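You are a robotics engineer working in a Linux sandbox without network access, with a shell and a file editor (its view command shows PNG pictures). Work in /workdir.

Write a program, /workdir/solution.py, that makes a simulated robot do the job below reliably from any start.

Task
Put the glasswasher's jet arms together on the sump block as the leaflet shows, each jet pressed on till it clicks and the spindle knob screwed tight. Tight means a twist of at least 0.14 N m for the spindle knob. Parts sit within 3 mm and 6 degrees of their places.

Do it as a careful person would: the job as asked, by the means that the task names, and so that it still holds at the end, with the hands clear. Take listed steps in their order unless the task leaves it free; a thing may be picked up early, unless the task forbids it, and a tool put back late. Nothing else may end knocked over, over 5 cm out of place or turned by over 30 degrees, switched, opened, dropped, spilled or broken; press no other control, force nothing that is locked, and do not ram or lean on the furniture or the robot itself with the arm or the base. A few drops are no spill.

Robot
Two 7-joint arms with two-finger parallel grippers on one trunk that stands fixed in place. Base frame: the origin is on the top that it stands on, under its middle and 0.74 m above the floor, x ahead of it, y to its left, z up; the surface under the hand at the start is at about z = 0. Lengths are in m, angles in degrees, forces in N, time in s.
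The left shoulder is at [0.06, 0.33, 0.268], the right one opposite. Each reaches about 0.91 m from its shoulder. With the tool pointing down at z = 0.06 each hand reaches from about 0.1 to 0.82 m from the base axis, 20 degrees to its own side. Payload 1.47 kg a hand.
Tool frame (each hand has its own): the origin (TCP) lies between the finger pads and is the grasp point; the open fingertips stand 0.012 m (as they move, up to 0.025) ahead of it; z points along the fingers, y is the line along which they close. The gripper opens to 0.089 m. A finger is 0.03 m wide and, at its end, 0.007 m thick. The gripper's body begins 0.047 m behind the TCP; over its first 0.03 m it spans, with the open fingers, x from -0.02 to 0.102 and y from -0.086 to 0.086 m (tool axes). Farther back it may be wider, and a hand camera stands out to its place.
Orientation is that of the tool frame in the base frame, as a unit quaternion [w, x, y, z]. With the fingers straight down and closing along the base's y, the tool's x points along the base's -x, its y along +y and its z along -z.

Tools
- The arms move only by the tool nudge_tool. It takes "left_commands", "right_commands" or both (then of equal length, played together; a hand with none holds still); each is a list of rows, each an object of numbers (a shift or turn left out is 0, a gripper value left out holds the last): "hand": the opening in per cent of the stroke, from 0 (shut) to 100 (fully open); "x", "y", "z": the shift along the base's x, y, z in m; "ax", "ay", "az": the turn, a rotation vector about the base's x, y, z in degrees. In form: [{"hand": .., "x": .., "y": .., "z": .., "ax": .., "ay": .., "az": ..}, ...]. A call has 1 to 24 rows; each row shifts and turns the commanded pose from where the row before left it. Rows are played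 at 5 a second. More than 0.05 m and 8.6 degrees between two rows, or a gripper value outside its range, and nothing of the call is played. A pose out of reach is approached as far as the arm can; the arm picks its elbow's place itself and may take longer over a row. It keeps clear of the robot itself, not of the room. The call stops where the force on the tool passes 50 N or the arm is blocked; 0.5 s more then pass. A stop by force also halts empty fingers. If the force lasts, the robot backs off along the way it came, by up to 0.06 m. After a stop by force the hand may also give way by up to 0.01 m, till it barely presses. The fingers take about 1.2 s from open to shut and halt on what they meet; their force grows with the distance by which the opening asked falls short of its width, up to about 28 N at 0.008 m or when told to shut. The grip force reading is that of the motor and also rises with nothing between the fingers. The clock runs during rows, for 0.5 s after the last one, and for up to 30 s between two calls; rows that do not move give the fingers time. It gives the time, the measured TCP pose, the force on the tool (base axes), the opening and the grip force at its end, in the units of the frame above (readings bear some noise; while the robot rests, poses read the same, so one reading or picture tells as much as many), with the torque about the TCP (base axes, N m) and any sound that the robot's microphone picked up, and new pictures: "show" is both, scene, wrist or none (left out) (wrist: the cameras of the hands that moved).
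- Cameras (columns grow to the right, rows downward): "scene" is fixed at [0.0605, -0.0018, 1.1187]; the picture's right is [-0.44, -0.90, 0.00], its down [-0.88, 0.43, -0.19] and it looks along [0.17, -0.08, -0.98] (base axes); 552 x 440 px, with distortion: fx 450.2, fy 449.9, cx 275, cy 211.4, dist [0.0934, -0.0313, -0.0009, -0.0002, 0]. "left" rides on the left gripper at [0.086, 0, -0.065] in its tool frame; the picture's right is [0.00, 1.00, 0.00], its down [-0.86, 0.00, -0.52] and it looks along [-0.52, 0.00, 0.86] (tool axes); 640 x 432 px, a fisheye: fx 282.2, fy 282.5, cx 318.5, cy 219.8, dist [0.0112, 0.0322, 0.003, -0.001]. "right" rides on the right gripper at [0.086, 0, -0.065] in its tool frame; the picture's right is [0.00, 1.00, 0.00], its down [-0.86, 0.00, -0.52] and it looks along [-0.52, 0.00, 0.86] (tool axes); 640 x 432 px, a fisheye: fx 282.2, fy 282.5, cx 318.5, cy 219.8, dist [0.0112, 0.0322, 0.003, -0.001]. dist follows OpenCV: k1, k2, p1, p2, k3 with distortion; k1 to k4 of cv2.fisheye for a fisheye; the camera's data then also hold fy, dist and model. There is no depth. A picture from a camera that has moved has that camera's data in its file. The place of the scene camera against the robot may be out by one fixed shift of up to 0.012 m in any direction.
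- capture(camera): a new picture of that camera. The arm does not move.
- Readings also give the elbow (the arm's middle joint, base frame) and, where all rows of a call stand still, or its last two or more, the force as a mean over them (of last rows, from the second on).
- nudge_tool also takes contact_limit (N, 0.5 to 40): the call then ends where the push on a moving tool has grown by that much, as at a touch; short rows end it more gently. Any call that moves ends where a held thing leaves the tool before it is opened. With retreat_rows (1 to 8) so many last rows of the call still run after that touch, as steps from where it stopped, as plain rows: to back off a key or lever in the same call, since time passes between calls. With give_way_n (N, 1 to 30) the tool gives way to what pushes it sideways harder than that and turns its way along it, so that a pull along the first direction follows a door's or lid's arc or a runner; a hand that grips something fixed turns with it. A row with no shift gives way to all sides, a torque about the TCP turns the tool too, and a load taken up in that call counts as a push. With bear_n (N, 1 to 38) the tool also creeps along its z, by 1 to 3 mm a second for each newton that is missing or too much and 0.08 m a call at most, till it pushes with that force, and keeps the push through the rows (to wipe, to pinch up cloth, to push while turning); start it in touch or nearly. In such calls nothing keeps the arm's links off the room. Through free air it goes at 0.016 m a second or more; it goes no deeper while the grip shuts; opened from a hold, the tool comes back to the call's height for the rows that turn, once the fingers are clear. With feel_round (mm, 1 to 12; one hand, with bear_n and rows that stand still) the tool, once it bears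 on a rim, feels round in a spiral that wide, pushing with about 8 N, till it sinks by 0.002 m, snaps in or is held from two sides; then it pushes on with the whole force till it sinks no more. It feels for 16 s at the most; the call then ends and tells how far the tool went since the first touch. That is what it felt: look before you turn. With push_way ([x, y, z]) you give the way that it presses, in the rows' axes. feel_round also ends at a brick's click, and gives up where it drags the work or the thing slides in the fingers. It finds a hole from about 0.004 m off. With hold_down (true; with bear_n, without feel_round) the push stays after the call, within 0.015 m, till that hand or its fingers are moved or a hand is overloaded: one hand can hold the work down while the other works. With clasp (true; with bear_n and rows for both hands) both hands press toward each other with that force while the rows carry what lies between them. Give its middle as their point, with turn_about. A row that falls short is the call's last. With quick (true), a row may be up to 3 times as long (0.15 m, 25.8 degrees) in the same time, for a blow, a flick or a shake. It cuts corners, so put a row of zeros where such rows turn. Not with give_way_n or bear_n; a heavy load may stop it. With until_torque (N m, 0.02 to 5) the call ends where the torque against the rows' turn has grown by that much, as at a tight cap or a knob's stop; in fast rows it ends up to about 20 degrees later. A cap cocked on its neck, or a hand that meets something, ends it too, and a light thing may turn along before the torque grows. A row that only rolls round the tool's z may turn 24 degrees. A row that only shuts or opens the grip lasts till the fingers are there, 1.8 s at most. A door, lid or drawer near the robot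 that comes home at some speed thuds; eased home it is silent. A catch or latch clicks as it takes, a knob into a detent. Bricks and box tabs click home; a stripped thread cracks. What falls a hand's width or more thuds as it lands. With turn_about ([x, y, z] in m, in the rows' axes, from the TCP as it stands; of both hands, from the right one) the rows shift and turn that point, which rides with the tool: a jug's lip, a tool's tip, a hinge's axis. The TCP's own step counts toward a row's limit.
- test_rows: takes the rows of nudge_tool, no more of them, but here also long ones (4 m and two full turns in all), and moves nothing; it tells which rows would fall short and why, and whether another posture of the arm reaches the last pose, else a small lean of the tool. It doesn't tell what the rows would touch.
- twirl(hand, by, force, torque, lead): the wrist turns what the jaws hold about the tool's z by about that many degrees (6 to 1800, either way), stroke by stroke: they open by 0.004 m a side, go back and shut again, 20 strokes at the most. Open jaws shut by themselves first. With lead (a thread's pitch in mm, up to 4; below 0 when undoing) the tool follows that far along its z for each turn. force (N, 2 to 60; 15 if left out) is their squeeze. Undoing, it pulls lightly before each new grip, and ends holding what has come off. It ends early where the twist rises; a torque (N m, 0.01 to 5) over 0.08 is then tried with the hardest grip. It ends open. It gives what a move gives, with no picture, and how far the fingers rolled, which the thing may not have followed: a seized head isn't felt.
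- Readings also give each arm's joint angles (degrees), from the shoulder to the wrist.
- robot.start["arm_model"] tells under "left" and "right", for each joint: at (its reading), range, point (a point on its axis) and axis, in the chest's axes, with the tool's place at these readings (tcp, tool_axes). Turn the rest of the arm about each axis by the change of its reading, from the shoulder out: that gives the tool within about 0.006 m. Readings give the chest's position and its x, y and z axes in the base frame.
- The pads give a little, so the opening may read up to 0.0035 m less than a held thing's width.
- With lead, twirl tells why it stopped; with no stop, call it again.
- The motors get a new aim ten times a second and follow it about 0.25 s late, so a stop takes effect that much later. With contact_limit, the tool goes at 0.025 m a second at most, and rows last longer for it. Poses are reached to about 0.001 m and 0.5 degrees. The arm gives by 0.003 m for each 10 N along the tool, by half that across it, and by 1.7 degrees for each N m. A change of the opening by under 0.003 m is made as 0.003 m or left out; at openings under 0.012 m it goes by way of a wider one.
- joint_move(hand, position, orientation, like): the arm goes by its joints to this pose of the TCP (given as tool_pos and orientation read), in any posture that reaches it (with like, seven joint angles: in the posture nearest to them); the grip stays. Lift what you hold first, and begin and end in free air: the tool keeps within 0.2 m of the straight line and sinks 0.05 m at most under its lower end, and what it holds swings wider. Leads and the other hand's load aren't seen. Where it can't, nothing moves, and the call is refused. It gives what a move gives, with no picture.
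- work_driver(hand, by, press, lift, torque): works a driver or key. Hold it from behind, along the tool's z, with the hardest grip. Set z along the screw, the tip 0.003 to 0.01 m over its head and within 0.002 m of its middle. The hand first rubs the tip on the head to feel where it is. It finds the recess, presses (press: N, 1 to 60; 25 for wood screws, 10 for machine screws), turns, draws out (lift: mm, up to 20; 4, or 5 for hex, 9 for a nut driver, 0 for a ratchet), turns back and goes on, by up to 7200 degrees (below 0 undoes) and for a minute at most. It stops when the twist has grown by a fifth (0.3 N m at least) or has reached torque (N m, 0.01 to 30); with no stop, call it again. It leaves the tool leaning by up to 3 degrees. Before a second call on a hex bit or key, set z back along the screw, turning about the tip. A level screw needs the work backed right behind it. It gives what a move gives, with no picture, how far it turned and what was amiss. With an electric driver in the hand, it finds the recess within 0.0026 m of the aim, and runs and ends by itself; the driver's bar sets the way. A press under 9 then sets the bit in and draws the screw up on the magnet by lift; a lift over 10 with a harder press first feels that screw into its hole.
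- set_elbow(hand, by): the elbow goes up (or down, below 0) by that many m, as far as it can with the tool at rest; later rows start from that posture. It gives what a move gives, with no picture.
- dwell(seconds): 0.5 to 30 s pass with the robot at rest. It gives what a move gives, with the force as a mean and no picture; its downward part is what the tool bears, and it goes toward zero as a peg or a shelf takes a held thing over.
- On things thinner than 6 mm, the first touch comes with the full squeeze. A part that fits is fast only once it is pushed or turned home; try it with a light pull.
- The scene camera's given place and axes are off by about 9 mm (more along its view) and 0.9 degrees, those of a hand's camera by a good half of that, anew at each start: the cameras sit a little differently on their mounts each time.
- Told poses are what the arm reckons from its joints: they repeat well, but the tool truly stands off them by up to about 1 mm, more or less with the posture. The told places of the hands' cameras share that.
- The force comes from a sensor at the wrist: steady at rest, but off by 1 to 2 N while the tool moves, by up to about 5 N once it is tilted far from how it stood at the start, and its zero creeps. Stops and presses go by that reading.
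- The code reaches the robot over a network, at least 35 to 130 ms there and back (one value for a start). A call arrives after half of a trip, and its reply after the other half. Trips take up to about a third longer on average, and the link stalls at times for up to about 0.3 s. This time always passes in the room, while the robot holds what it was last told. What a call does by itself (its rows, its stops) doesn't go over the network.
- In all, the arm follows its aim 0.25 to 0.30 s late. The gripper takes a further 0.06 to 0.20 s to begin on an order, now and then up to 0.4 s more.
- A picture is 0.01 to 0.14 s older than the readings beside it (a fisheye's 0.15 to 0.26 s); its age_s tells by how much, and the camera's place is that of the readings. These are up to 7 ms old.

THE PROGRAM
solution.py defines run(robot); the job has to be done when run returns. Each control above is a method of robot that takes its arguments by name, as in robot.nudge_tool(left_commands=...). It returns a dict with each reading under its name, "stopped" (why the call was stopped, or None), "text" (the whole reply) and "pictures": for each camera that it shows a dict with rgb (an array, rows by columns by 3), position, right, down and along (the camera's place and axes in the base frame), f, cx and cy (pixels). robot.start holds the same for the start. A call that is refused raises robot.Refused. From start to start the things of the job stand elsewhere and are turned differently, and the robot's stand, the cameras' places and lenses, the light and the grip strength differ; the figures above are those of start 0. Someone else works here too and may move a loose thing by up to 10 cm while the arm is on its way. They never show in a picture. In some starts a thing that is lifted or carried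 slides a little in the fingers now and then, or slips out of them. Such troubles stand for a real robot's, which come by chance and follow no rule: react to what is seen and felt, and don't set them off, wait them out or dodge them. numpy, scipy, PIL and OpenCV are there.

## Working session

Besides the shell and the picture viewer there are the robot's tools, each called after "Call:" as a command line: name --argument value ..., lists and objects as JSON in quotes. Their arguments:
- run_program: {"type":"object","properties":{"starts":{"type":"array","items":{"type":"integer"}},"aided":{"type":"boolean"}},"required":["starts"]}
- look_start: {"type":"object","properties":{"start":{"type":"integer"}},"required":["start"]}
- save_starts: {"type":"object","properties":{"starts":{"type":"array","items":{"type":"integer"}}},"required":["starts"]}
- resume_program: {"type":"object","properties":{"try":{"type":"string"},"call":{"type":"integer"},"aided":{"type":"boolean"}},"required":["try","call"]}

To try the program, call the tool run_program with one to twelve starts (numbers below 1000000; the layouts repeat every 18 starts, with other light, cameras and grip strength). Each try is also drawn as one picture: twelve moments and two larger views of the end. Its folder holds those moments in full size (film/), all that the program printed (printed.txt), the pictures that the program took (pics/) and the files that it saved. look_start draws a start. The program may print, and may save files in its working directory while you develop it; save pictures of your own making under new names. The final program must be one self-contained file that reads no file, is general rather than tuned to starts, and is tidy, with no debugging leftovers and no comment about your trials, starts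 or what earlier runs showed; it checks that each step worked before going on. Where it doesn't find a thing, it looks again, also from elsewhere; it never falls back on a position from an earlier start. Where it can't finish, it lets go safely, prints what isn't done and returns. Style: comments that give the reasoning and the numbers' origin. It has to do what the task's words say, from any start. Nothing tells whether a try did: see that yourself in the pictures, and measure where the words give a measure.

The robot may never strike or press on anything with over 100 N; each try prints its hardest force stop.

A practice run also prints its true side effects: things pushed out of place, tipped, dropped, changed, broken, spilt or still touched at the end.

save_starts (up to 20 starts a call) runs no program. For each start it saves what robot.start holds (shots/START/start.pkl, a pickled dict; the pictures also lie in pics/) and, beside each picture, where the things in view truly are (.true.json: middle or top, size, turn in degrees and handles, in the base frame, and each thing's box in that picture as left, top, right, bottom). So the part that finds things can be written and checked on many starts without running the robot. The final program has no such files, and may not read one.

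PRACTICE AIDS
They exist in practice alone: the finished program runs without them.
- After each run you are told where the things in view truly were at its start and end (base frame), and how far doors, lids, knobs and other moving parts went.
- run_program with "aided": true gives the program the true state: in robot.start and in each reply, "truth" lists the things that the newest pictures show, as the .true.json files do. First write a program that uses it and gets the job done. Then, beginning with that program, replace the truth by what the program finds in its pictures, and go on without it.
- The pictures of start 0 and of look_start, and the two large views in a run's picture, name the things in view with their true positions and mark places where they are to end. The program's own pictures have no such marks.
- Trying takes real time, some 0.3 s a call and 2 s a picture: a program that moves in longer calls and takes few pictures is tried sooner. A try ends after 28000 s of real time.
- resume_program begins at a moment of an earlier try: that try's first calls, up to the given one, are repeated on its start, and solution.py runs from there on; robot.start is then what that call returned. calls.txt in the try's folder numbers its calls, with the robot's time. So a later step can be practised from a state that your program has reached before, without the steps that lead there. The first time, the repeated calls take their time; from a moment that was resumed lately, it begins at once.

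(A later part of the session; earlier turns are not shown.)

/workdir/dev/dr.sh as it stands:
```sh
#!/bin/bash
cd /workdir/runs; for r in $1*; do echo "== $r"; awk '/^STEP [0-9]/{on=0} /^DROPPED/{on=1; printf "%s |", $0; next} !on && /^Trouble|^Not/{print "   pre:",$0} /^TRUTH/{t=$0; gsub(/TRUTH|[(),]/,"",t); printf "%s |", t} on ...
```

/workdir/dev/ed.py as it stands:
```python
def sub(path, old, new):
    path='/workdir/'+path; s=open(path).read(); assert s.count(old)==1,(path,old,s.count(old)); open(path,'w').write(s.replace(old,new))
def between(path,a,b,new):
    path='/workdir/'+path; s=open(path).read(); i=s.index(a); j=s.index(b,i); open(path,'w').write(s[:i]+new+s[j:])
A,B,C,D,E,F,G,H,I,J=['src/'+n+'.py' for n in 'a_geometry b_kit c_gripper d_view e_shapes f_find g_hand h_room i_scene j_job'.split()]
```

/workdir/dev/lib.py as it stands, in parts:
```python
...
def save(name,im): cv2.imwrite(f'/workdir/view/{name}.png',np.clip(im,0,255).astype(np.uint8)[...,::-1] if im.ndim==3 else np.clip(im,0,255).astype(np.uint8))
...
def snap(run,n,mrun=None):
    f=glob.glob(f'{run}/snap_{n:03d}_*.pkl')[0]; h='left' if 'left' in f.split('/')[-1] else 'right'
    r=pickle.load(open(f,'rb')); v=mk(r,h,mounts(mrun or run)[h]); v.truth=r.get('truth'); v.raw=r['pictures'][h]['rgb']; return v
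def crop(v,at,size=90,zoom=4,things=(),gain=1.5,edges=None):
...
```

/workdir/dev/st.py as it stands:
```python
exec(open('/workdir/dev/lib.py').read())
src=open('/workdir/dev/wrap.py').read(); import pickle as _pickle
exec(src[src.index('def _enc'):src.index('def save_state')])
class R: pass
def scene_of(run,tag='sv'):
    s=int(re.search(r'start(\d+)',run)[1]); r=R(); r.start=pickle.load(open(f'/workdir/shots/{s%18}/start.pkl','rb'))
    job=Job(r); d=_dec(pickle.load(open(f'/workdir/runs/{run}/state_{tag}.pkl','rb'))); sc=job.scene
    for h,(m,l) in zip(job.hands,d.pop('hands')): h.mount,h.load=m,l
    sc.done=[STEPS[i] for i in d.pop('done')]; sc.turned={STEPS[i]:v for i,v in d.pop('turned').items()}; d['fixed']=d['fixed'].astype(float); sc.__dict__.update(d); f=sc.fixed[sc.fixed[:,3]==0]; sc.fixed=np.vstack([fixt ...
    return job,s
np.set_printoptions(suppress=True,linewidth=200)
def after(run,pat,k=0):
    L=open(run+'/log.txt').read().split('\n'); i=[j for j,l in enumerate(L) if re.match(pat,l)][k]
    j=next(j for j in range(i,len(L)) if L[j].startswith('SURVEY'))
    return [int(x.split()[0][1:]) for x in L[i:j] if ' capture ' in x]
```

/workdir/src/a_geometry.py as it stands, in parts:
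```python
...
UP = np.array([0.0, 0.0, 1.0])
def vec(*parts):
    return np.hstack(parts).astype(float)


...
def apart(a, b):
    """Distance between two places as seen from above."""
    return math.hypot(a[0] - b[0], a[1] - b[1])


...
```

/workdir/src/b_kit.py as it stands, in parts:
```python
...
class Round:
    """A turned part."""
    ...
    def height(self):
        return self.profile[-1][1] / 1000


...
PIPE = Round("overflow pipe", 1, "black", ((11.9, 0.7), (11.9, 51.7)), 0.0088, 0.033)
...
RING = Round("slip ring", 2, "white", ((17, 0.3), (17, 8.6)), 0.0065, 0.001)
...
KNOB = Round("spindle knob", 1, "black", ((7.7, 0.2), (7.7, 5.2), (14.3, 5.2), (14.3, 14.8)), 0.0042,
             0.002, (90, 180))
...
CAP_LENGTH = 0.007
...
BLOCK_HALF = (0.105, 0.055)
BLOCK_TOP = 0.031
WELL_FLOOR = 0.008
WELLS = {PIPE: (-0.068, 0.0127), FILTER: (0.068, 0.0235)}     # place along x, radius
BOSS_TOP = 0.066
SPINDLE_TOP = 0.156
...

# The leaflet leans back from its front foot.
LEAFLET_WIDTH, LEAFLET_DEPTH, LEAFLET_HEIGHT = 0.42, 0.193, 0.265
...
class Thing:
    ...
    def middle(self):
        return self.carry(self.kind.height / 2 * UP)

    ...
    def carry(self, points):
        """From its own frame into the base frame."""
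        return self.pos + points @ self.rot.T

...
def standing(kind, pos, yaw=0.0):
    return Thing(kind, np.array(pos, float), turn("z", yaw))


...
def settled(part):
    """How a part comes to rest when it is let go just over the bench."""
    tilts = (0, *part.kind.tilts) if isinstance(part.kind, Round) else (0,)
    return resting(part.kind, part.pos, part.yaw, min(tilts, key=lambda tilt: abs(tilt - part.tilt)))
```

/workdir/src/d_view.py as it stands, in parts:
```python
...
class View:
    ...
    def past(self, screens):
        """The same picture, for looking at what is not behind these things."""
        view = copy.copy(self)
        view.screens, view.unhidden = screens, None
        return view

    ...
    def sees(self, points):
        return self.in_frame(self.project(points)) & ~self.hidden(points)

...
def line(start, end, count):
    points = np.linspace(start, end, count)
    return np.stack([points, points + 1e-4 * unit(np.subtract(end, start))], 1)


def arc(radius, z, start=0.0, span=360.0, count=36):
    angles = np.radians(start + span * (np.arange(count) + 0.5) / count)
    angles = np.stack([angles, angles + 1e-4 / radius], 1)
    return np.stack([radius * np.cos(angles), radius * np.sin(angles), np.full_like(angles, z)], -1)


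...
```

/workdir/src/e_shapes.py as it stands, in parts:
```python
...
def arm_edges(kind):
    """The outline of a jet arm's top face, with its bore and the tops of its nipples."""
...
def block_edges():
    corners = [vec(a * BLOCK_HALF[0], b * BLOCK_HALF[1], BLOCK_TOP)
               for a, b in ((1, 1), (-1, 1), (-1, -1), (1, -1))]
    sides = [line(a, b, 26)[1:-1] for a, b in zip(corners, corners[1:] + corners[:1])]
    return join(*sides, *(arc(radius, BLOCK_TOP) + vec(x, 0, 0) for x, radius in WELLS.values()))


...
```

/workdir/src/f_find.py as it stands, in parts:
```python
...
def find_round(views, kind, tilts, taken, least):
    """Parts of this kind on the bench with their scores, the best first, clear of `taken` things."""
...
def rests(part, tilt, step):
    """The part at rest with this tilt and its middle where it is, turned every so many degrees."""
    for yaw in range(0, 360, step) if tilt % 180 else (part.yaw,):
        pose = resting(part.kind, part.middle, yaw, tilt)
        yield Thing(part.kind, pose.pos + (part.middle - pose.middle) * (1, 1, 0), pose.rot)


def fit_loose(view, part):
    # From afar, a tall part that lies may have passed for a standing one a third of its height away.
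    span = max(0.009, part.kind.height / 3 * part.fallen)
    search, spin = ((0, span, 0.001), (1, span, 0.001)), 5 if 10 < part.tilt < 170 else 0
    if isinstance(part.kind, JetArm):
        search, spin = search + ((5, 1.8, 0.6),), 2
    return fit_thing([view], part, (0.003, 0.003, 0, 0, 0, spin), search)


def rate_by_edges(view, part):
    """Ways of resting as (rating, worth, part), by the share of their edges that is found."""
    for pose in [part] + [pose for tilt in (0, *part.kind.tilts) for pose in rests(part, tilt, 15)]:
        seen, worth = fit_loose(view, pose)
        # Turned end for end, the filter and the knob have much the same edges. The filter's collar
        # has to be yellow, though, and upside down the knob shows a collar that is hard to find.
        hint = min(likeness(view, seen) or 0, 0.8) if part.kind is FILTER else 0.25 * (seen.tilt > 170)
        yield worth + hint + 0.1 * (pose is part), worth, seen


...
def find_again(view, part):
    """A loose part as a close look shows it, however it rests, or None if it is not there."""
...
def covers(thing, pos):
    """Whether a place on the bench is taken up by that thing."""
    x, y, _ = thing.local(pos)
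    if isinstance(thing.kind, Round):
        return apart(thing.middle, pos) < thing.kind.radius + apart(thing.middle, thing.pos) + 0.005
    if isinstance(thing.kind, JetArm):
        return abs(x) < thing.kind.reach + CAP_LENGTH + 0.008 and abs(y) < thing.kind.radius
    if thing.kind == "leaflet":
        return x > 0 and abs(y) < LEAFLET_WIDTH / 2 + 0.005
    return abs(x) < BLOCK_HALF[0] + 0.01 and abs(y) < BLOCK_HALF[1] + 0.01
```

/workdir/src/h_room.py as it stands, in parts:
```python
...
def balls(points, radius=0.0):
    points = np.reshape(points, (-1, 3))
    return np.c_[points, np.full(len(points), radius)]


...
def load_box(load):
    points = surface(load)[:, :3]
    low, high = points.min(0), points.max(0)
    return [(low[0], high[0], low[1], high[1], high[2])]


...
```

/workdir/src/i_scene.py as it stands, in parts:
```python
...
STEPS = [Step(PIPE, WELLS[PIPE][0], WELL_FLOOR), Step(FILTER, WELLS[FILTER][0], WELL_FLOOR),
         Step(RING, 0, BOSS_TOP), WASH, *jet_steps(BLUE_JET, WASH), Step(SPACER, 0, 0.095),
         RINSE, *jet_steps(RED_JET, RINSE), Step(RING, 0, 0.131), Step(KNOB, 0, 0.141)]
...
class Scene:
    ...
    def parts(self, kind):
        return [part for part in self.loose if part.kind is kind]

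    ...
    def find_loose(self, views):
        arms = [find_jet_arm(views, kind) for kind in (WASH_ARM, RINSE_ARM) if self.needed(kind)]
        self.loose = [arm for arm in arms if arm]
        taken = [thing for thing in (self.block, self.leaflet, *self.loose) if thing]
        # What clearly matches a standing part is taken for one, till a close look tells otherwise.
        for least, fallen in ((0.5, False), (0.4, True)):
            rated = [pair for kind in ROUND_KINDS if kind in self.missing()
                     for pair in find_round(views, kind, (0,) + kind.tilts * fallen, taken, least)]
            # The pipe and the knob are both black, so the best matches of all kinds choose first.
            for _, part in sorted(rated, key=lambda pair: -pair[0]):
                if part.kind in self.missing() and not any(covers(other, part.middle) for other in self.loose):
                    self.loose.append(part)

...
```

```bash
cd /workdir && cat > /tmp/e.py <<'E'
exec(open('/workdir/dev/ed.py').read())
between(H,'def surface(thing):','def fixtures(','''def face(half_length, half_width, z):
    """Points all over a level rectangle, too close together for a fingertip to get between them."""
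    x, y = (np.linspace(-half, half, 2 + int(2 * half / 0.01)) for half in (half_length, half_width))
    return np.array(list(product(x, y, [z])))


def surface(thing):
    """Points on a thing wherever a hand that comes from above could meet it."""
    kind = thing.kind
    if isinstance(kind, Round):
        radii, heights = np.array(kind.profile, float).T / 1000
        levels = np.union1d(heights, np.arange(0, kind.height, 0.012))
        points = [arc(np.interp(z, heights, radii), z, count=24)[:, 0] for z in levels]
    elif isinstance(kind, JetArm):
        points = [arm_edges(kind)[:, 0], face(kind.reach + CAP_LENGTH, kind.half_widths[1], kind.height)]
    elif kind == "block":
        # Its base plate is 5 mm thick and stands out by 6 mm.
        points = [face(*BLOCK_HALF, BLOCK_TOP), block_edges()[:, 0] * (1.06, 1.11, 0.15),
                  arc(0.021, BOSS_TOP)[:, 0],
                  *(arc(0.006, z, count=8)[:, 0] for z in np.arange(SPINDLE_TOP, BOSS_TOP, -0.01))]
    else:
        half = vec(0, LEAFLET_WIDTH / 2, 0)
        slope = np.linspace(vec(0, 0, 0.004), vec(LEAFLET_DEPTH, 0, LEAFLET_HEIGHT), 40)
        points = [np.linspace(at - half, at + half, 36) for at in slope]
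    return balls(thing.carry(np.vstack(points)))


''')
between(H,'def fixtures(','def load_box(','''def post(pos, foot, radius, top):
    """An upright post with a wider foot, given as its radius and height."""
    shaft = pos + np.outer(np.arange(0, top, 0.015), UP)
    return np.vstack([balls(pos + arc(*foot, count=60)[:, 0]), balls(shaft, radius)])


def fixtures(hands, bench):
    """The walls at the bench's edges, the camera mast and the arms' own bases, as pictures show them."""
    far, right, left = bench
    corners = [vec(-0.1, right, 0), vec(far, right, 0), vec(far, left, 0), vec(-0.1, left, 0)]
    found = [balls(line(a + z * UP, b + z * UP, int(apart(a, b) / 0.025))[:, 0])
             for a, b in zip(corners, corners[1:]) for z in np.arange(0.02, 0.7, 0.04)]
    found.append(post(np.zeros(3), (0.05, 0.05), 0.035, 0.8))
    for hand in hands:
        base = post(hand.arm.shoulder * (1, 1, 0), (0.07, 0.008), 0.064, 0.3)
        # Higher up, the robot's own control asks for more room round a base.
        base[base[:, 2] > 0.1, 3] += 0.009
        found.append(base)
    return np.vstack(found)


''')
E
python /tmp/e.py; grep -n "def between" -A8 dev/ed.py; grep -c "def fixtures" src/h_room.py; (timeout 500 python dev/t_dry.py runs/013* runs/014* 2>&1 | cut -c1-230 | grep -E "!!|Error|^(1|10|13|15) "); dev/build.sh dev/x12.py dev/wrap.py dev/wrap2.py
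```

```text
3:def between(path,a,b,new):
4-    path='/workdir/'+path; s=open(path).read(); i=s.index(a); j=s.index(b,i); open(path,'w').write(s[:i]+new+s[j:])
5-A,B,C,D,E,F,G,H,I,J=['src/'+n+'.py' for n in 'a_geometry b_kit c_gripper d_view e_shapes f_find g_hand h_room i_scene j_job'.split()]
1
1 ovR fiR slR spLt >(0.36,0.48,l0,t0) waL blR blR blR blLt blR8 blR28 >(0.15,0.12,l28,t0) blR spL reR >(0.18,0.03,l0,t0) reL8t >(0.27,0.06,l8,t0) riL reR reR slR spR15 | swings [26, 44] t=15
10 ovR fiR15 slL blR15 >(0.54,-0.45,l15,t0) waL blL@50 blL blL8@30[T8] blL blR8@30[T8] blR spR reL8 >(0.27,0.09,l8,t0) riR-15t reR reR slR22 >(0.54,-0.45,l22,t0) slR spR15 | swings [25, 42] t=13
13 ovR fiR slR spR22 >(0.15,0.12,l22,t0) blL28 >(0.42,0.39,l28,t0) reL >(0.42,-0.03,l0,t0) waL^0.25 blR blR blR blR blR blL spR riR reR reR22[T28] slR spR | swings [15, 41] t=16
15 ovR fiL8^0.25 slR blL >(0.54,0.36,l0,t0) spL22 >(0.54,0.45,l22,t0) reR15t >(0.21,-0.60,l15,t0) waL blR blL blR blL blR blL8t spL reR >(0.48,-0.48,l0,t0) riR reR reR slR spR | swings [38, 46] t=12
2293 solution.py
```

Call:
run_program --starts '[124,125,127,128,129,130]' --aided true

```text
start 124: the program ran to its end; ended at 1116 s after 771 calls; force stops 0; side effects: sa filter on the floor; picture: runs/037_start124/film.png
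truly, at the start (base frame, m): filter middle [0.144, -0.171, 0.025], turned 159.0 degrees; overflow pipe middle [0.21, -0.157, 0.026], turned -165.0 degrees; slip ring middle [0.16, -0.014, 0.005], turned -129.0 degrees; slip ring middle [0.286, 0.3, 0.005], turned -109.0 degrees; wash arm middle [0.422, 0.17, 0.014], turned 94.0 degrees; spacer middle [0.33, -0.329, 0.011], turned 150.0 degrees; rinse arm middle [0.105, 0.192, 0.011], turned -31.0 degrees; blue jet middle [0.432, -0.266, 0.009], turned 6.0 degrees; blue jet middle [0.162, 0.057, 0.009], turned 9.0 degrees; blue jet middle [0.456, -0.199, 0.009], turned 166.0 degrees; blue jet middle [0.372, -0.015, 0.009], turned 16.0 degrees; blue jet middle [0.433, -0.066, 0.009], turned -10.0 degrees; blue jet middle [0.156, -0.067, 0.009], turned -5.0 degrees; red jet middle [0.193, -0.443, 0.009], turned -150.0 degrees; red jet middle [0.346, -0.376, 0.009], turned 50.0 degrees; spindle knob middle [0.341, -0.504, 0.008], turned 97.0 degrees
truly, at the end (base frame, m): filter middle [-0.272, -0.167, -0.715], turned 8.0 degrees; overflow pipe middle [0.541, 0.209, 0.026], turned 112.0 degrees; slip ring middle [0.45, -0.6, 0.005], turned -171.0 degrees; slip ring middle [0.286, 0.3, 0.005], turned -109.0 degrees; wash arm middle [0.422, 0.17, 0.014], turned 94.0 degrees; spacer middle [0.54, 0.329, 0.011], turned 80.0 degrees; rinse arm middle [0.105, 0.192, 0.011], turned -31.0 degrees; blue jet middle [0.432, -0.266, 0.009], turned 6.0 degrees; blue jet middle [0.162, 0.057, 0.009], turned 9.0 degrees; blue jet middle [0.456, -0.199, 0.009], turned 166.0 degrees; blue jet middle [0.372, -0.015, 0.009], turned 16.0 degrees; blue jet middle [0.433, -0.066, 0.009], turned -10.0 degrees; blue jet middle [0.156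, -0.067, 0.009], turned -5.0 degrees; red jet middle [0.193, -0.443, 0.009], turned -150.0 degrees; red jet middle [0.21, -0.6, 0.009], turned -81.0 degrees; spindle knob middle [0.341, -0.504, 0.008], turned 98.0 degrees

start 125: the program ran to its end; ended at 758 s after 519 calls; force stops 0; side effects: none; picture: runs/037_start125/film.png
truly, at the start (base frame, m): filter middle [0.19, -0.256, 0.025], turned 136.0 degrees; overflow pipe middle [0.32, -0.619, 0.026], turned 30.0 degrees; slip ring middle [0.533, 0.153, 0.005], turned -112.0 degrees; slip ring middle [0.37, -0.104, 0.005], turned -153.0 degrees; wash arm middle [0.413, 0.251, 0.014], turned 85.0 degrees; spacer middle [0.173, -0.422, 0.011], turned -118.0 degrees; rinse arm middle [0.137, 0.172, 0.011], turned -147.0 degrees; blue jet middle [0.475, 0.011, 0.009], turned -105.0 degrees; blue jet middle [0.24, -0.111, 0.009], turned 89.0 degrees; blue jet middle [0.433, 0.068, 0.009], turned 33.0 degrees; blue jet middle [0.319, -0.083, 0.009], turned -75.0 degrees; blue jet middle [0.214, -0.175, 0.009], turned -145.0 degrees; blue jet middle [0.071, -0.128, 0.009], turned 72.0 degrees; red jet middle [0.374, -0.525, 0.009], turned 162.0 degrees; red jet middle [0.268, -0.58, 0.009], turned -109.0 degrees; spindle knob middle [0.433, -0.395, 0.008], turned 61.0 degrees
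truly, at the end (base frame, m):

start 127: the program ran to its end; ended at 1364 s after 923 calls; force stops 0; side effects: none; picture: runs/037_start127/film.png
truly, at the start (base frame, m): filter middle [0.405, -0.444, 0.025], turned 139.0 degrees; overflow pipe middle [0.293, -0.37, 0.026], turned -96.0 degrees; slip ring middle [0.364, -0.02, 0.005], turned -92.0 degrees; slip ring middle [0.424, 0.053, 0.005], turned 126.0 degrees; wash arm middle [0.459, 0.344, 0.014], turned -94.0 degrees; spacer middle [0.242, -0.317, 0.011], turned -22.0 degrees; rinse arm middle [0.33, 0.27, 0.011], turned -101.0 degrees; blue jet middle [0.176, 0.026, 0.009], turned -111.0 degrees; blue jet middle [0.424, -0.06, 0.009], turned 112.0 degrees; blue jet middle [0.217, -0.22, 0.009], turned -116.0 degrees; blue jet middle [0.209, 0.176, 0.009], turned -24.0 degrees; blue jet middle [0.135, 0.277, 0.009], turned -73.0 degrees; blue jet middle [0.083, -0.139, 0.009], turned -125.0 degrees; red jet middle [0.418, -0.158, 0.009], turned -58.0 degrees; red jet middle [0.128, -0.18, 0.009], turned 155.0 degrees; spindle knob middle [0.174, -0.44, 0.008], turned -131.0 degrees
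truly, at the end (base frame, m): filter middle [0.391, -0.45, 0.025], turned -125.0 degrees; overflow pipe middle [0.279, -0.483, 0.012], turned 173.0 degrees; slip ring middle [0.387, -0.604, 0.005], turned 125.0 degrees; slip ring middle [0.424, 0.053, 0.005], turned 126.0 degrees; wash arm middle [0.459, 0.344, 0.014], turned -94.0 degrees; spacer middle [0.272, -0.248, 0.043], turned -30.0 degrees; rinse arm middle [0.33, 0.27, 0.011], turned -101.0 degrees; blue jet middle [0.176, 0.026, 0.009], turned -111.0 degrees; blue jet middle [0.424, -0.06, 0.009], turned 112.0 degrees; blue jet middle [0.217, -0.22, 0.009], turned -116.0 degrees; blue jet middle [0.209, 0.176, 0.009], turned -24.0 degrees; blue jet middle [0.135, 0.277, 0.009], turned -73.0 degrees; blue jet middle [0.083, -0.139, 0.009], turned -125.0 degrees; red jet middle [0.418, -0.158, 0.009], turned -58.0 degrees; red jet middle [0.128, -0.18, 0.009], turned 155.0 degrees; spindle knob middle [0.119, 0.12, 0.008], turned 0.0 degrees

start 128: the program ran to its end; ended at 647 s after 471 calls; force stops 0; side effects: none; picture: runs/037_start128/film.png
truly, at the start (base frame, m): filter middle [0.215, -0.342, 0.025], turned 130.0 degrees; overflow pipe middle [0.419, -0.435, 0.026], turned 52.0 degrees; slip ring middle [0.161, 0.205, 0.005], turned 75.0 degrees; slip ring middle [0.098, -0.064, 0.005], turned -2.0 degrees; wash arm middle [0.56, 0.297, 0.014], turned 64.0 degrees; spacer middle [0.368, -0.372, 0.011], turned -35.0 degrees; rinse arm middle [0.368, 0.315, 0.011], turned 65.0 degrees; blue jet middle [0.296, -0.017, 0.009], turned -155.0 degrees; blue jet middle [0.187, -0.155, 0.009], turned 30.0 degrees; blue jet middle [0.365, 0.062, 0.009], turned -13.0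 degrees; blue jet middle [0.219, -0.016, 0.009], turned -44.0 degrees; blue jet middle [0.327, 0.164, 0.009], turned 95.0 degrees; blue jet middle [0.441, -0.204, 0.009], turned -33.0 degrees; red jet middle [0.221, -0.409, 0.009], turned 154.0 degrees; red jet middle [0.192, -0.108, 0.009], turned -36.0 degrees; spindle knob middle [0.328, -0.424, 0.008], turned -15.0 degrees
truly, at the end (base frame, m):

start 129: the program ran to its end; ended at 1332 s after 805 calls; force stops 0; side effects: none; picture: runs/037_start129/film.png
truly, at the start (base frame, m): filter middle [0.273, -0.347, 0.025], turned 36.0 degrees; overflow pipe middle [0.426, -0.184, 0.026], turned 178.0 degrees; slip ring middle [0.289, 0.123, 0.005], turned 45.0 degrees; slip ring middle [0.259, 0.248, 0.005], turned -16.0 degrees; wash arm middle [0.47, 0.264, 0.014], turned -115.0 degrees; spacer middle [0.396, -0.359, 0.011], turned 140.0 degrees; rinse arm middle [0.351, 0.246, 0.011], turned -91.0 degrees; blue jet middle [0.378, 0.048, 0.009], turned -155.0 degrees; blue jet middle [0.128, -0.006, 0.009], turned -165.0 degrees; blue jet middle [0.165, -0.138, 0.009], turned -117.0 degrees; blue jet middle [0.218, -0.249, 0.009], turned -29.0 degrees; blue jet middle [0.106, 0.14, 0.009], turned 26.0 degrees; blue jet middle [0.219, -0.009, 0.009], turned 75.0 degrees; red jet middle [0.122, -0.064, 0.009], turned -109.0 degrees; red jet middle [0.343, -0.415, 0.009], turned 112.0 degrees; spindle knob middle [0.291, -0.532, 0.008], turned -66.0 degrees
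truly, at the end (base frame, m): filter middle [0.273, -0.347, 0.025], turned 36.0 degrees; overflow pipe middle [0.494, -0.187, 0.029], turned -7.0 degrees; slip ring middle [0.21, 0.12, 0.005], turned 63.0 degrees; slip ring middle [0.259, 0.248, 0.005], turned -16.0 degrees; wash arm middle [0.47, 0.264, 0.014], turned -115.0 degrees; spacer middle [0.48, -0.6, 0.011], turned 40.0 degrees; rinse arm middle [0.351, 0.246, 0.011], turned -91.0 degrees; blue jet middle [0.378, 0.048, 0.009], turned -155.0 degrees; blue jet middle [0.128, -0.006, 0.009], turned -165.0 degrees; blue jet middle [0.165, -0.138, 0.009], turned -117.0 degrees; blue jet middle [0.218, -0.249, 0.009], turned -29.0 degrees; blue jet middle [0.106, 0.14, 0.009], turned 26.0 degrees; blue jet middle [0.219, -0.009, 0.009], turned 75.0 degrees; red jet middle [0.122, -0.064, 0.009], turned -109.0 degrees; red jet middle [0.48, -0.45, 0.009], turned 105.0 degrees; spindle knob middle [0.349, -0.288, 0.009], turned -25.0 degrees

start 130: the program ran to its end; ended at 832 s after 579 calls; force stops 0; side effects: none; picture: runs/037_start130/film.png
truly, at the start (base frame, m): filter middle [0.439, -0.162, 0.025], turned -172.0 degrees; overflow pipe middle [0.3, -0.074, 0.026], turned 4.0 degrees; slip ring middle [0.33, -0.004, 0.005], turned -155.0 degrees; slip ring middle [0.213, 0.005, 0.005], turned -6.0 degrees; wash arm middle [0.439, 0.212, 0.014], turned -90.0 degrees; spacer middle [0.223, -0.407, 0.011], turned 171.0 degrees; rinse arm middle [0.258, 0.288, 0.011], turned 72.0 degrees; blue jet middle [0.379, 0.029, 0.009], turned 64.0 degrees; blue jet middle [0.362, -0.054, 0.009], turned 14.0 degrees; blue jet middle [0.129, -0.116, 0.009], turned -35.0 degrees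; blue jet middle [0.35, 0.149, 0.009], turned -4.0 degrees; blue jet middle [0.412, -0.083, 0.009], turned -15.0 degrees; blue jet middle [0.207, -0.248, 0.009], turned -121.0 degrees; red jet middle [0.206, -0.475, 0.009], turned 67.0 degrees; red jet middle [0.361, -0.521, 0.009], turned 160.0 degrees; spindle knob middle [0.162, -0.26, 0.008], turned -105.0 degrees
truly, at the end (base frame, m):
```

```bash
cd /workdir; dev/dr.sh 037 | cut -c1-420
```

```text
== 037_start124
DROPPED overflow pipe at [ 0.26  -0.161  0.29 ] | [[0.196 -0.125 0.012] -121.0 90] | P(l,t90,l8) S-60 P(l,t0,l-0) => True
DROPPED filter at [ 0.209 -0.154  0.29 ] | [[-0.272 -0.167 -0.715] 8.0 180] | {no filter is to be seen.} {no filter is to be seen.} {no filter is to be seen.} => False
DROPPED spacer at [ 0.33  -0.319  0.29 ] | [[0.393 -0.364 0.013] -123.0 90] | P(r,t0,l-0) P(l,t90,l15) S-60 P(l,t0,l-0) => True
DROPPED slip ring at [ 0.228 -0.076  0.29 ] | [[0.222 -0.068 0.005] -111.0 0 [0.286 0.3 0.005] -109.0 0] | P(r,t0,l-0) => True
DROPPED red jet at [ 0.345 -0.363  0.29 ] | [[0.193 -0.443 0.009] -150.0 0 [0.297 -0.608 0.008] 31.0 88] | P(r,t0,l-0) P(r,t90,l-0) S-60 P(r,t0,l-0) => True
== 037_start125
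DROPPED slip ring at [ 0.348 -0.183  0.29 ] | [[0.533 0.153 0.005] -112.0 0 [0.352 -0.073 0.005] -151.0 0] | P(r,t0,l-0) => True
DROPPED spacer at [ 0.423 -0.504  0.29 ] | [[0.489 -0.412 0.011] 145.0 180] | P(r,t0,l-0) => True
DROPPED spindle knob at [ 0.383 -0.336  0.29 ] | [] | P(r,t0,l-0) => True
DROPPED filter at [ 0.248 -0.224  0.29 ] | [] | P(l,t86,l8) S-60 P(l,t0,l-0) S0 P(r,t0,l-0) => True
DROPPED overflow pipe at [ 0.322 -0.496  0.29 ] | [] | P(r,t90,l-0) S0 P(l,t90,l15) S-60 P(l,t0,l-0) => True
== 037_start127
DROPPED slip ring at [ 0.362 -0.027  0.29 ] | [[0.407 -0.025 0.005] -94.0 0 [0.424 0.053 0.005] 126.0 0] | P(r,t0,l-0) => True
DROPPED overflow pipe at [ 0.297 -0.346  0.29 ] | [[0.279 -0.483 0.012] 173.0 90] | P(r,t0,l-0) {the overflow pipe is not where it was.} P(r,t0,l-0) {the overflow pipe is not where it was.} P(r,t0,l-0) {the overflow pipe is not where it was.} => False
DROPPED filter at [ 0.399 -0.421  0.29 ] | [[0.432 -0.582 0.025] -148.0 180] | P(r,t180,l15) S-60 P(r,t86,l15) S-60 P(r,t0,l-0) => True
   pre: Trouble: the spacer is not where it was.
DROPPED spacer at [ 0.296 -0.22   0.29 ] | [[0.272 -0.248 0.043] -30.0 0] | {no spacer is to be seen.} {no spacer is to be seen.} {no spacer is to be seen.} => False
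DROPPED spindle knob at [ 0.242 -0.456  0.29 ] | [] | P(r,t0,l28) P(r,t180,l28) S28 P(r,t180,l15) S-60 P(r,t90,l8) {the spindle knob is not where it was.} P(r,t0,l-0) => True
== 037_start128
DROPPED spindle knob at [ 0.328 -0.376  0.29 ] | [[0.216 -0.517 0.008] -121.0 0] | P(r,t0,l-0) => True
DROPPED filter at [ 0.291 -0.292  0.29 ] | [[0.241 -0.454 0.024] 158.0 87] | P(r,t86,l15) S-60 P(r,t0,l-0) => True
DROPPED overflow pipe at [ 0.393 -0.361  0.29 ] | [[0.397 -0.469 0.012] -19.0 90] | P(r,t0,l-0) P(r,t90,l15) S-60 P(r,t0,l-0) => True
DROPPED spacer at [ 0.364 -0.35   0.29 ] | [] | P(r,t0,l-0) => True
DROPPED slip ring at [ 0.157 -0.092  0.29 ] | [] | P(r,t0,l-0) => True
== 037_start129
DROPPED spacer at [ 0.373 -0.293  0.29 ] | [[0.352 -0.583 0.013] -115.0 90] | P(r,t0,l-0) P(r,t90,l-0) S0 P(r,t90,l8) S-60 P(r,t0,l-0) => True
DROPPED overflow pipe at [ 0.374 -0.176  0.29 ] | [[0.494 -0.187 0.029] -7.0 149] | {no overflow pipe is to be seen.} {no overflow pipe is to be seen.} {no overflow pipe is to be seen.} => False
DROPPED spindle knob at [ 0.307 -0.366  0.29 ] | [[0.349 -0.288 0.009] -25.0 10] | {no spindle knob is to be seen.} {no spindle knob is to be seen.} P(r,t90,l-0) {the spindle knob is not where it was.} => False
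DROPPED red jet at [ 0.326 -0.372  0.29 ] | [[0.122 -0.064 0.009] -109.0 0 [0.314 -0.405 0.009] 100.0 0] | P(r,t0,l-0) => True
DROPPED slip ring at [0.296 0.071 0.29 ] | [[0.288 0.097 0.005] 49.0 0 [0.259 0.248 0.005] -16.0 0] | P(r,t0,l-0) => True
== 037_start130
DROPPED spacer at [ 0.298 -0.311  0.29 ] | [[0.284 -0.355 0.011] 163.0 0] | P(r,t0,l-0) => True
DROPPED overflow pipe at [ 0.315 -0.159  0.29 ] | [[0.272 -0.055 0.012] 41.0 90] | P(r,t90,l15) P(l,t90,l15) S-60 P(l,t0,l-0) => True
DROPPED spindle knob at [0.459 0.383 0.29 ] | [] | P(l,t0,l-0) => True
DROPPED slip ring at [ 0.328 -0.121  0.29 ] | [] | {no hand can take the part.} {no hand can take the part.} {no hand can take the part.} => False
DROPPED red jet at [ 0.355 -0.46   0.29 ] | [] | P(r,t0,l-0) P(r,t90,l8) P(r,t122,l8) S-24.0 P(r,t90,l8) S-60 P(r,t0,l-0) => True
```

```bash
cd /workdir && cat dev/t_sv.py | head -40; for r in 127:overflow 130:slip 129:spindle; do s=${r%%:*}; k=${r##*:}; echo == $s; awk -v k="^DROPPED $k" '$0~k{p=1} p&&/^(RESULT)/{print; exit} p' runs/037_start$s/log.txt | grep -E "^(DROPPED|PICK|Trouble|STATE|SURVEY)" | sed -E 's/(blue jet|red jet|wash arm|rinse arm|leaflet) \[[^;]*; ?//g' | cut -c1-230 | head -5; done
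```

```text
# t_sv.py PART: replays recorded surveys through find_loose and compares with the truth
exec(open('/workdir/dev/st.py').read())
cases=[(r,'CAL',0) for r in sorted(glob.glob('runs/032*')+glob.glob('runs/030*'))]
for r in sorted(glob.glob('runs/035*')):
    cases+=[(r,'DROPPED',k) for k in range(open(r+'/log.txt').read().count('DROPPED'))]
cases+=[('runs/035_start112','Trouble: the fingers did not close on the spindle',0)]
K={k.name:k for k in ROUND_KINDS}
_fr=find_round; scores={}
def find_round(*a):
    r=_fr(*a)
    for s,p in r: scores[p]=s
    return r
for ci,(run,pat,k) in enumerate(cases):
    if ci%2!=int(sys.argv[1]): continue
    job,s=scene_of(run.split('/')[1]); sc=job.scene
    if pat=='CAL':
        L=open(run+'/log.txt').read().split('SURVEY')[0]; ns=[int(n) for n in re.findall(r'#(\d+) capture',L)]
    else: ns=after(run,pat,k)
    views=[snap(run,n) for n in ns]; views=[v for v in views if v.pos[2]>0.3]
    T={}
    for v in views:
        for t in v.truth or []:
            if t['name'] in K and t['centre'][2]>-0.1: T[t['name'],tuple(np.round(t['centre'],2))]=t
    if not T: T={i:t for i,t in enumerate(truth(s)) if t['name'] in K} if pat=='CAL' else None
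    t0=time.time(); sc.find_loose([v.past([sc.block]) for v in views]); dt=time.time()-t0
    parts=[p for p in sc.loose if isinstance(p.kind,Round)]; out=[]
    if T is None: print(run[5:],k,'no truth',[(p.kind.name,p.middle[:2].round(3).tolist(),round(p.tilt),round(float(scores[p]),2)) for p in parts if p.fallen or scores[p]<0.6],[m.name for m in sc.missing()],'%.0fs'%dt,flush=True); continue
    low={}
    for t in T.values():
        m=[p for p in parts if p.kind.name==t['name'] and apart(p.middle,t['centre'])<0.014]
        if not m: out.append('MISS %s %s t%s'%(t['name'],t['centre'],t.get('tilt')))
        else:
            p=m[0]; tt=t.get('tilt',0); tt=0 if tt>170 and p.kind in (RING,SPACER,PIPE) else tt
            if tt>20 or p.fallen: out.append('%s t%s as t%.0f %.2f'%(t['name'],tt,p.tilt,scores[p]))
            else: low[t['name']]=min(low.get(t['name'],9),scores[p])
    for p in parts:
        if not any(p.kind.name==t['name'] and apart(p.middle,t['centre'])<0.014 for t in T.values()): out.append('FALSE %s %s t%.0f %.2f'%(p.kind.name,p.middle[:2].round(3),p.tilt,scores[p]))
    print(run[5:],k,len(views),' '.join('%s%.2f'%(n.split()[-1][:2],x) for n,x in low.items() if x<0.66),'|','; '.join(out),'%.0fs'%dt,flush=True)
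== 127
DROPPED overflow pipe at [ 0.297 -0.346  0.29 ]
SURVEY block [ 325 -168] -90; filter [ 408 -445]; slip ring [425  52]; spindle knob [ 174 -437]; spacer [ 245 -317]; slip ring [ 392 -601]; overflow pipe [ 288 -463] MISSING []
STATE drop1 after call 172 time 232.5
PICK overflow pipe right [ 0.288 -0.463  0.   ] tilt 0 yaw -210 lean -0
Trouble: the overflow pipe is not where it was.
== 130
DROPPED slip ring at [ 0.328 -0.121  0.29 ]
SURVEY block [ 326 -218] -90; spindle knob [541 420]; overflow pipe [539 270]; filter [ 440 -161]; slip ring [213   6]; spacer [122 121]; slip ring [  67 -387] 80 MISSING []
STATE drop3 after call 377 time 534.9
Trouble: no hand can take the part.
SURVEY block [ 326 -218] -90; overflow pipe [539 269]; spindle knob [541 420]; filter [ 441 -161]; slip ring [213   7]; spacer [121 122]; slip ring [  68 -387] 80 MISSING []
== 129
DROPPED spindle knob at [ 0.307 -0.366  0.29 ]
SURVEY block [ 326 -168] -90; spacer [ 483 -599]; slip ring [288 124]; filter [ 275 -347]; slip ring [258 249]; overflow pipe [ 349 -292] MISSING ['spindle knob']
STATE drop2 after call 490 time 782.8
Trouble: no spindle knob is to be seen.
SURVEY block [ 326 -168] -90; spacer [ 483 -599]; slip ring [289 123]; slip ring [258 249]; filter [ 274 -347]; overflow pipe [ 349 -291] MISSING ['spindle knob']
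```

```bash
cd /workdir && cat > dev/t_c.py <<'E'
exec(open('/workdir/dev/st.py').read())
def best_views(run,ns,at,n=2):
    vs=[snap(run,k) for k in ns]; at=np.array(at,float)
    return sorted([v for v in vs if v.sees(at[None])[0]],key=lambda v:np.linalg.norm(v.pos-at))[:n]
rows=[]
for run,pat,at in (('runs/037_start127','DROPPED overflow',(0.279,-0.483,0.012)),('runs/037_start130','DROPPED slip',(0.067,-0.395,0.012)),('runs/037_start129','DROPPED spindle',(0.349,-0.288,0.009)),('runs/037_start129','DROPPED overflow',(0.494,-0.187,0.029))):
    ns=after(run,pat); ims=[crop(v,at,45,3) for v in best_views(run,ns,at,2)]
    if '127' in run:
        L=open(run+'/log.txt').read(); L=L[L.index('STATE drop1'):]; n=int(re.search(r'#(\d+) capture',L)[1]); print(n); ims[1]=crop(snap(run,n),at,135,1)
    rows.append(np.vstack(ims))
save('a',np.hstack(rows))
E
python dev/t_c.py
```

```text
178
```

View /workdir/view/a.png

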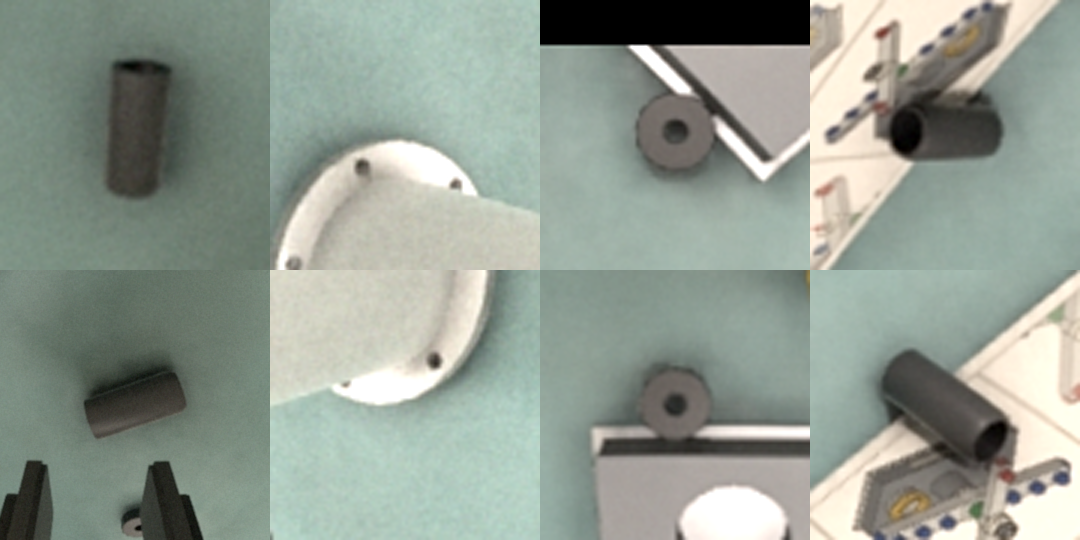

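```bash
cd /workdir && cat > dev/t_nat.py <<'E'
import glob,re,numpy as np
n=0
for run in sorted(glob.glob('runs/0*')):
    try: T=open(run+'/log.txt').read()
    except: continue
    if 'DROPPED' in T or 'STEP' not in T or int(run[5:8])<17: continue
    L=T.split('\n'); b=re.search(r'SURVEY block \[\s*(\S+)\s+(\S+)\]',T)
    if not b: continue
    n+=1; b=np.array([float(b[1]),float(b[2])])
    for i,l in enumerate(L):
        m=re.match(r'Trouble: the (.*) is no longer',l)
        if m:
            p=re.search(r'#\d+ (\w+) .*?-> \[(.*?)\]',L[i-1]); xyz=np.array(p[2].split(','),float)
            print(run[5:],m[1],p[1],'d=%.0f z=%.0f'%(np.hypot(*(xyz[:2]-b)),xyz[2]),'OK' if 'put together' in T else 'fail/partial')
print(n,'runs')
E
python dev/t_nat.py; cat > dev/t_c2.py <<'E'
exec(open('/workdir/dev/st.py').read())
run='runs/037_start130'; vs=[snap(run,k) for k in after(run,'DROPPED slip')]; at=np.array([0.326,-0.16,0.03])
vs=sorted([v for v in vs if v.sees(at[None])[0]],key=lambda v:np.linalg.norm(v.pos-at))[:2]
save('a',np.hstack([crop(v,at,100,2) for v in vs]))
E
python dev/t_c2.py
```

```text
018_start54 blue jet nudge d=335 z=27 fail/partial
018_start54 red jet joint d=157 z=291 fail/partial
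018_start59 blue jet nudge d=120 z=27 fail/partial
018_start60 wash arm nudge d=538 z=200 fail/partial
018_start60 blue jet joint d=253 z=297 fail/partial
018_start61 slip ring nudge d=506 z=26 fail/partial
018_start65 wash arm nudge d=240 z=168 fail/partial
018_start65 blue jet joint d=236 z=305 fail/partial
024_start66 spacer nudge d=302 z=79 OK
030_start70 wash arm nudge d=350 z=158 fail/partial
030_start70 rinse arm nudge d=361 z=290 fail/partial
030_start72 red jet nudge d=246 z=290 OK
030_start74 wash arm joint d=382 z=293 fail/partial
030_start74 wash arm joint d=249 z=292 fail/partial
030_start76 wash arm nudge d=443 z=178 fail/partial
030_start78 red jet nudge d=103 z=290 fail/partial
032_start101 rinse arm joint d=343 z=315 OK
032_start105 filter joint d=271 z=330 fail/partial
032_start95 red jet joint d=125 z=291 fail/partial
036_start116 red jet joint d=359 z=241 OK
036_start121 wash arm nudge d=536 z=158 OK
036_start121 rinse arm nudge d=399 z=290 OK
48 runs
```

View /workdir/view/a.png

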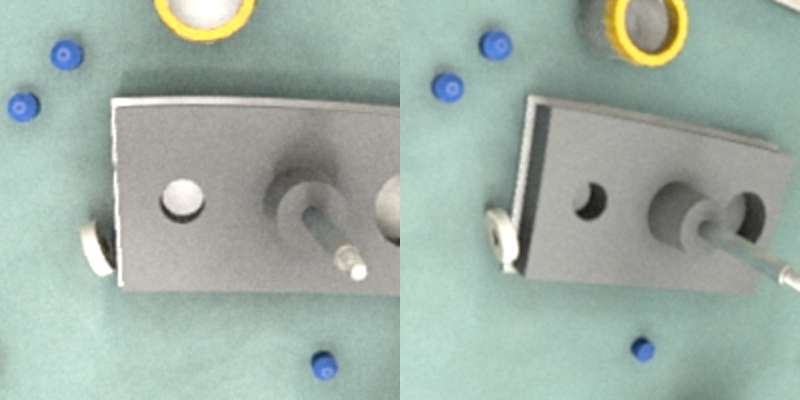

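```bash
cd /workdir && cat > /tmp/e.py <<'E'
exec(open('/workdir/dev/ed.py').read())
sub(F,'''    for pose in [part] + [pose for tilt in (0, *part.kind.tilts) for pose in rests(part, tilt, 15)]:
        seen, worth''','''    tilts = (0, *part.kind.tilts)
    # Seen from afar and end on, one that lies may have passed for one that stands a little way off.
    nearby = [pose for _, pose in find_round([view], part.kind, tilts, [], 0.4)
              if apart(pose.middle, part.middle) < part.kind.height]
    for pose in chain([part], nearby, *(rests(part, tilt, 15) for tilt in tilts)):
        seen, worth''')
sub(F,'''    # From afar, a tall part that lies may have passed for a standing one a third of its height away.
    span = max(0.009, part.kind.height / 3 * part.fallen)
''','''    span = max(0.009, part.kind.height / 3 * part.fallen)
''')
sub(F,'''    return abs(x) < BLOCK_HALF[0] + 0.01 and abs(y) < BLOCK_HALF[1] + 0.01''','''    return abs(x) < BLOCK_HALF[0] + PLATE_RIM and abs(y) < BLOCK_HALF[1] + PLATE_RIM''')
sub(B,'''BLOCK_TOP = 0.031
''','''BLOCK_TOP = 0.031
PLATE_RIM, PLATE_TOP = 0.006, 0.005     # its base plate stands out all round
''')
sub(H,'''        # Its base plate is 5 mm thick and stands out by 6 mm.
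        points = [face(*BLOCK_HALF, BLOCK_TOP), block_edges()[:, 0] * (1.06, 1.11, 0.15),
''','''        points = [face(*BLOCK_HALF, BLOCK_TOP), face(*np.add(BLOCK_HALF, PLATE_RIM), PLATE_TOP),
''')
sub(B,'''# The leaflet leans back''','''FLANGE = Round("foot of an arm's base", 2, "white", ((70, 0), (70, 8)), 0, 0)

# The leaflet leans back''')
sub(H,"(0.07, 0.008), 0.064, 0.3)","(FLANGE.radius, FLANGE.height), 0.064, 0.3)")
sub(I,'''        taken = [thing for thing in (self.block, self.leaflet, *self.loose) if thing]
''','''        flanges = [standing(FLANGE, hand.arm.shoulder * (1, 1, 0)) for hand in self.hands]
        taken = [self.block, self.leaflet, *flanges, *self.loose]
''')
E
python /tmp/e.py; cat > dev/t_c3.py <<'E'
exec(open('/workdir/dev/st.py').read())
run='runs/037_start127'; job,s=scene_of(run[5:],'drop1'); p=job.scene.parts(PIPE)[0]; t0=time.time()
r=find_again(snap(run,178),p); print(r and (r.middle.round(3),r.tilt,r.yaw),time.time()-t0)
for run,pat in (('runs/037_start130','DROPPED slip'),('runs/037_start129','DROPPED spindle')):
    job,s=scene_of(run[5:]); sc=job.scene
    if '129' in run: sc.done=[STEPS[0]]
    sc.find_loose([snap(run,n).past([sc.block]) for n in after(run,pat)])
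    print([(p.kind.name,p.middle.round(3).tolist(),round(p.tilt),round(p.yaw)) for p in sc.loose if p.kind in (RING,KNOB,PIPE)])
E
python dev/t_c3.py; cat dev/x10.py
```

```text
(array([ 0.28 , -0.483,  0.012]), 89.99999999999999, 82.85884967797571) 1.8676822185516357
[('spindle knob', [0.541, 0.42, 0.007], 0, 0), ('overflow pipe', [0.539, 0.27, 0.026], 0, 0), ('slip ring', [0.213, 0.006, 0.004], 0, 0)]
[('slip ring', [0.288, 0.124, 0.004], 0, 0), ('slip ring', [0.258, 0.249, 0.004], 0, 0), ('spindle knob', [0.349, -0.29, 0.007], 180, 0)]


def run(robot):
    job = Job(robot); sc = job.scene; job.survey()
    rng = np.random.default_rng(int(abs(sc.block.pos[:2]).sum() * 1e6))
    def grab(step):
        hand = job.fetch(step); job.check_load(hand, hand.look())
    for n in range(4):
        print('STEP', n)
        if not job.insist(grab, WASH): print('Not done: recover'); break
        if n == 3: break
        hand = next(h for h in job.hands if h.load)
        goal = vec(sc.block.pos[:2], 0.29); frac = rng.uniform(0.1, 1.0); start = hand.aim[0]
        to = start + (goal - start) * frac; rows = hand.rows((to, turn('z', rng.uniform(-25, 25)) @ hand.aim[1]), step=0.049)
        rows = [dict(r) for r in rows]; rows[max(len(rows) - 3, 0)]['hand'] = 100
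        hand.load = None; hand.aim = to, hand.aim[1]
        hand.play(rows); hand.play([{}] * 3); hand.aim = hand.pos, hand.rot
        print('DROPPED at', to.round(3)); job.survey()
        print('TRUTH', [(t['centre'], t['yaw'], t['tilt']) for t in robot.truth or [] if t['name'] == 'wash arm']); _save(job, 'drop%d' % n)
    job.retire()
```

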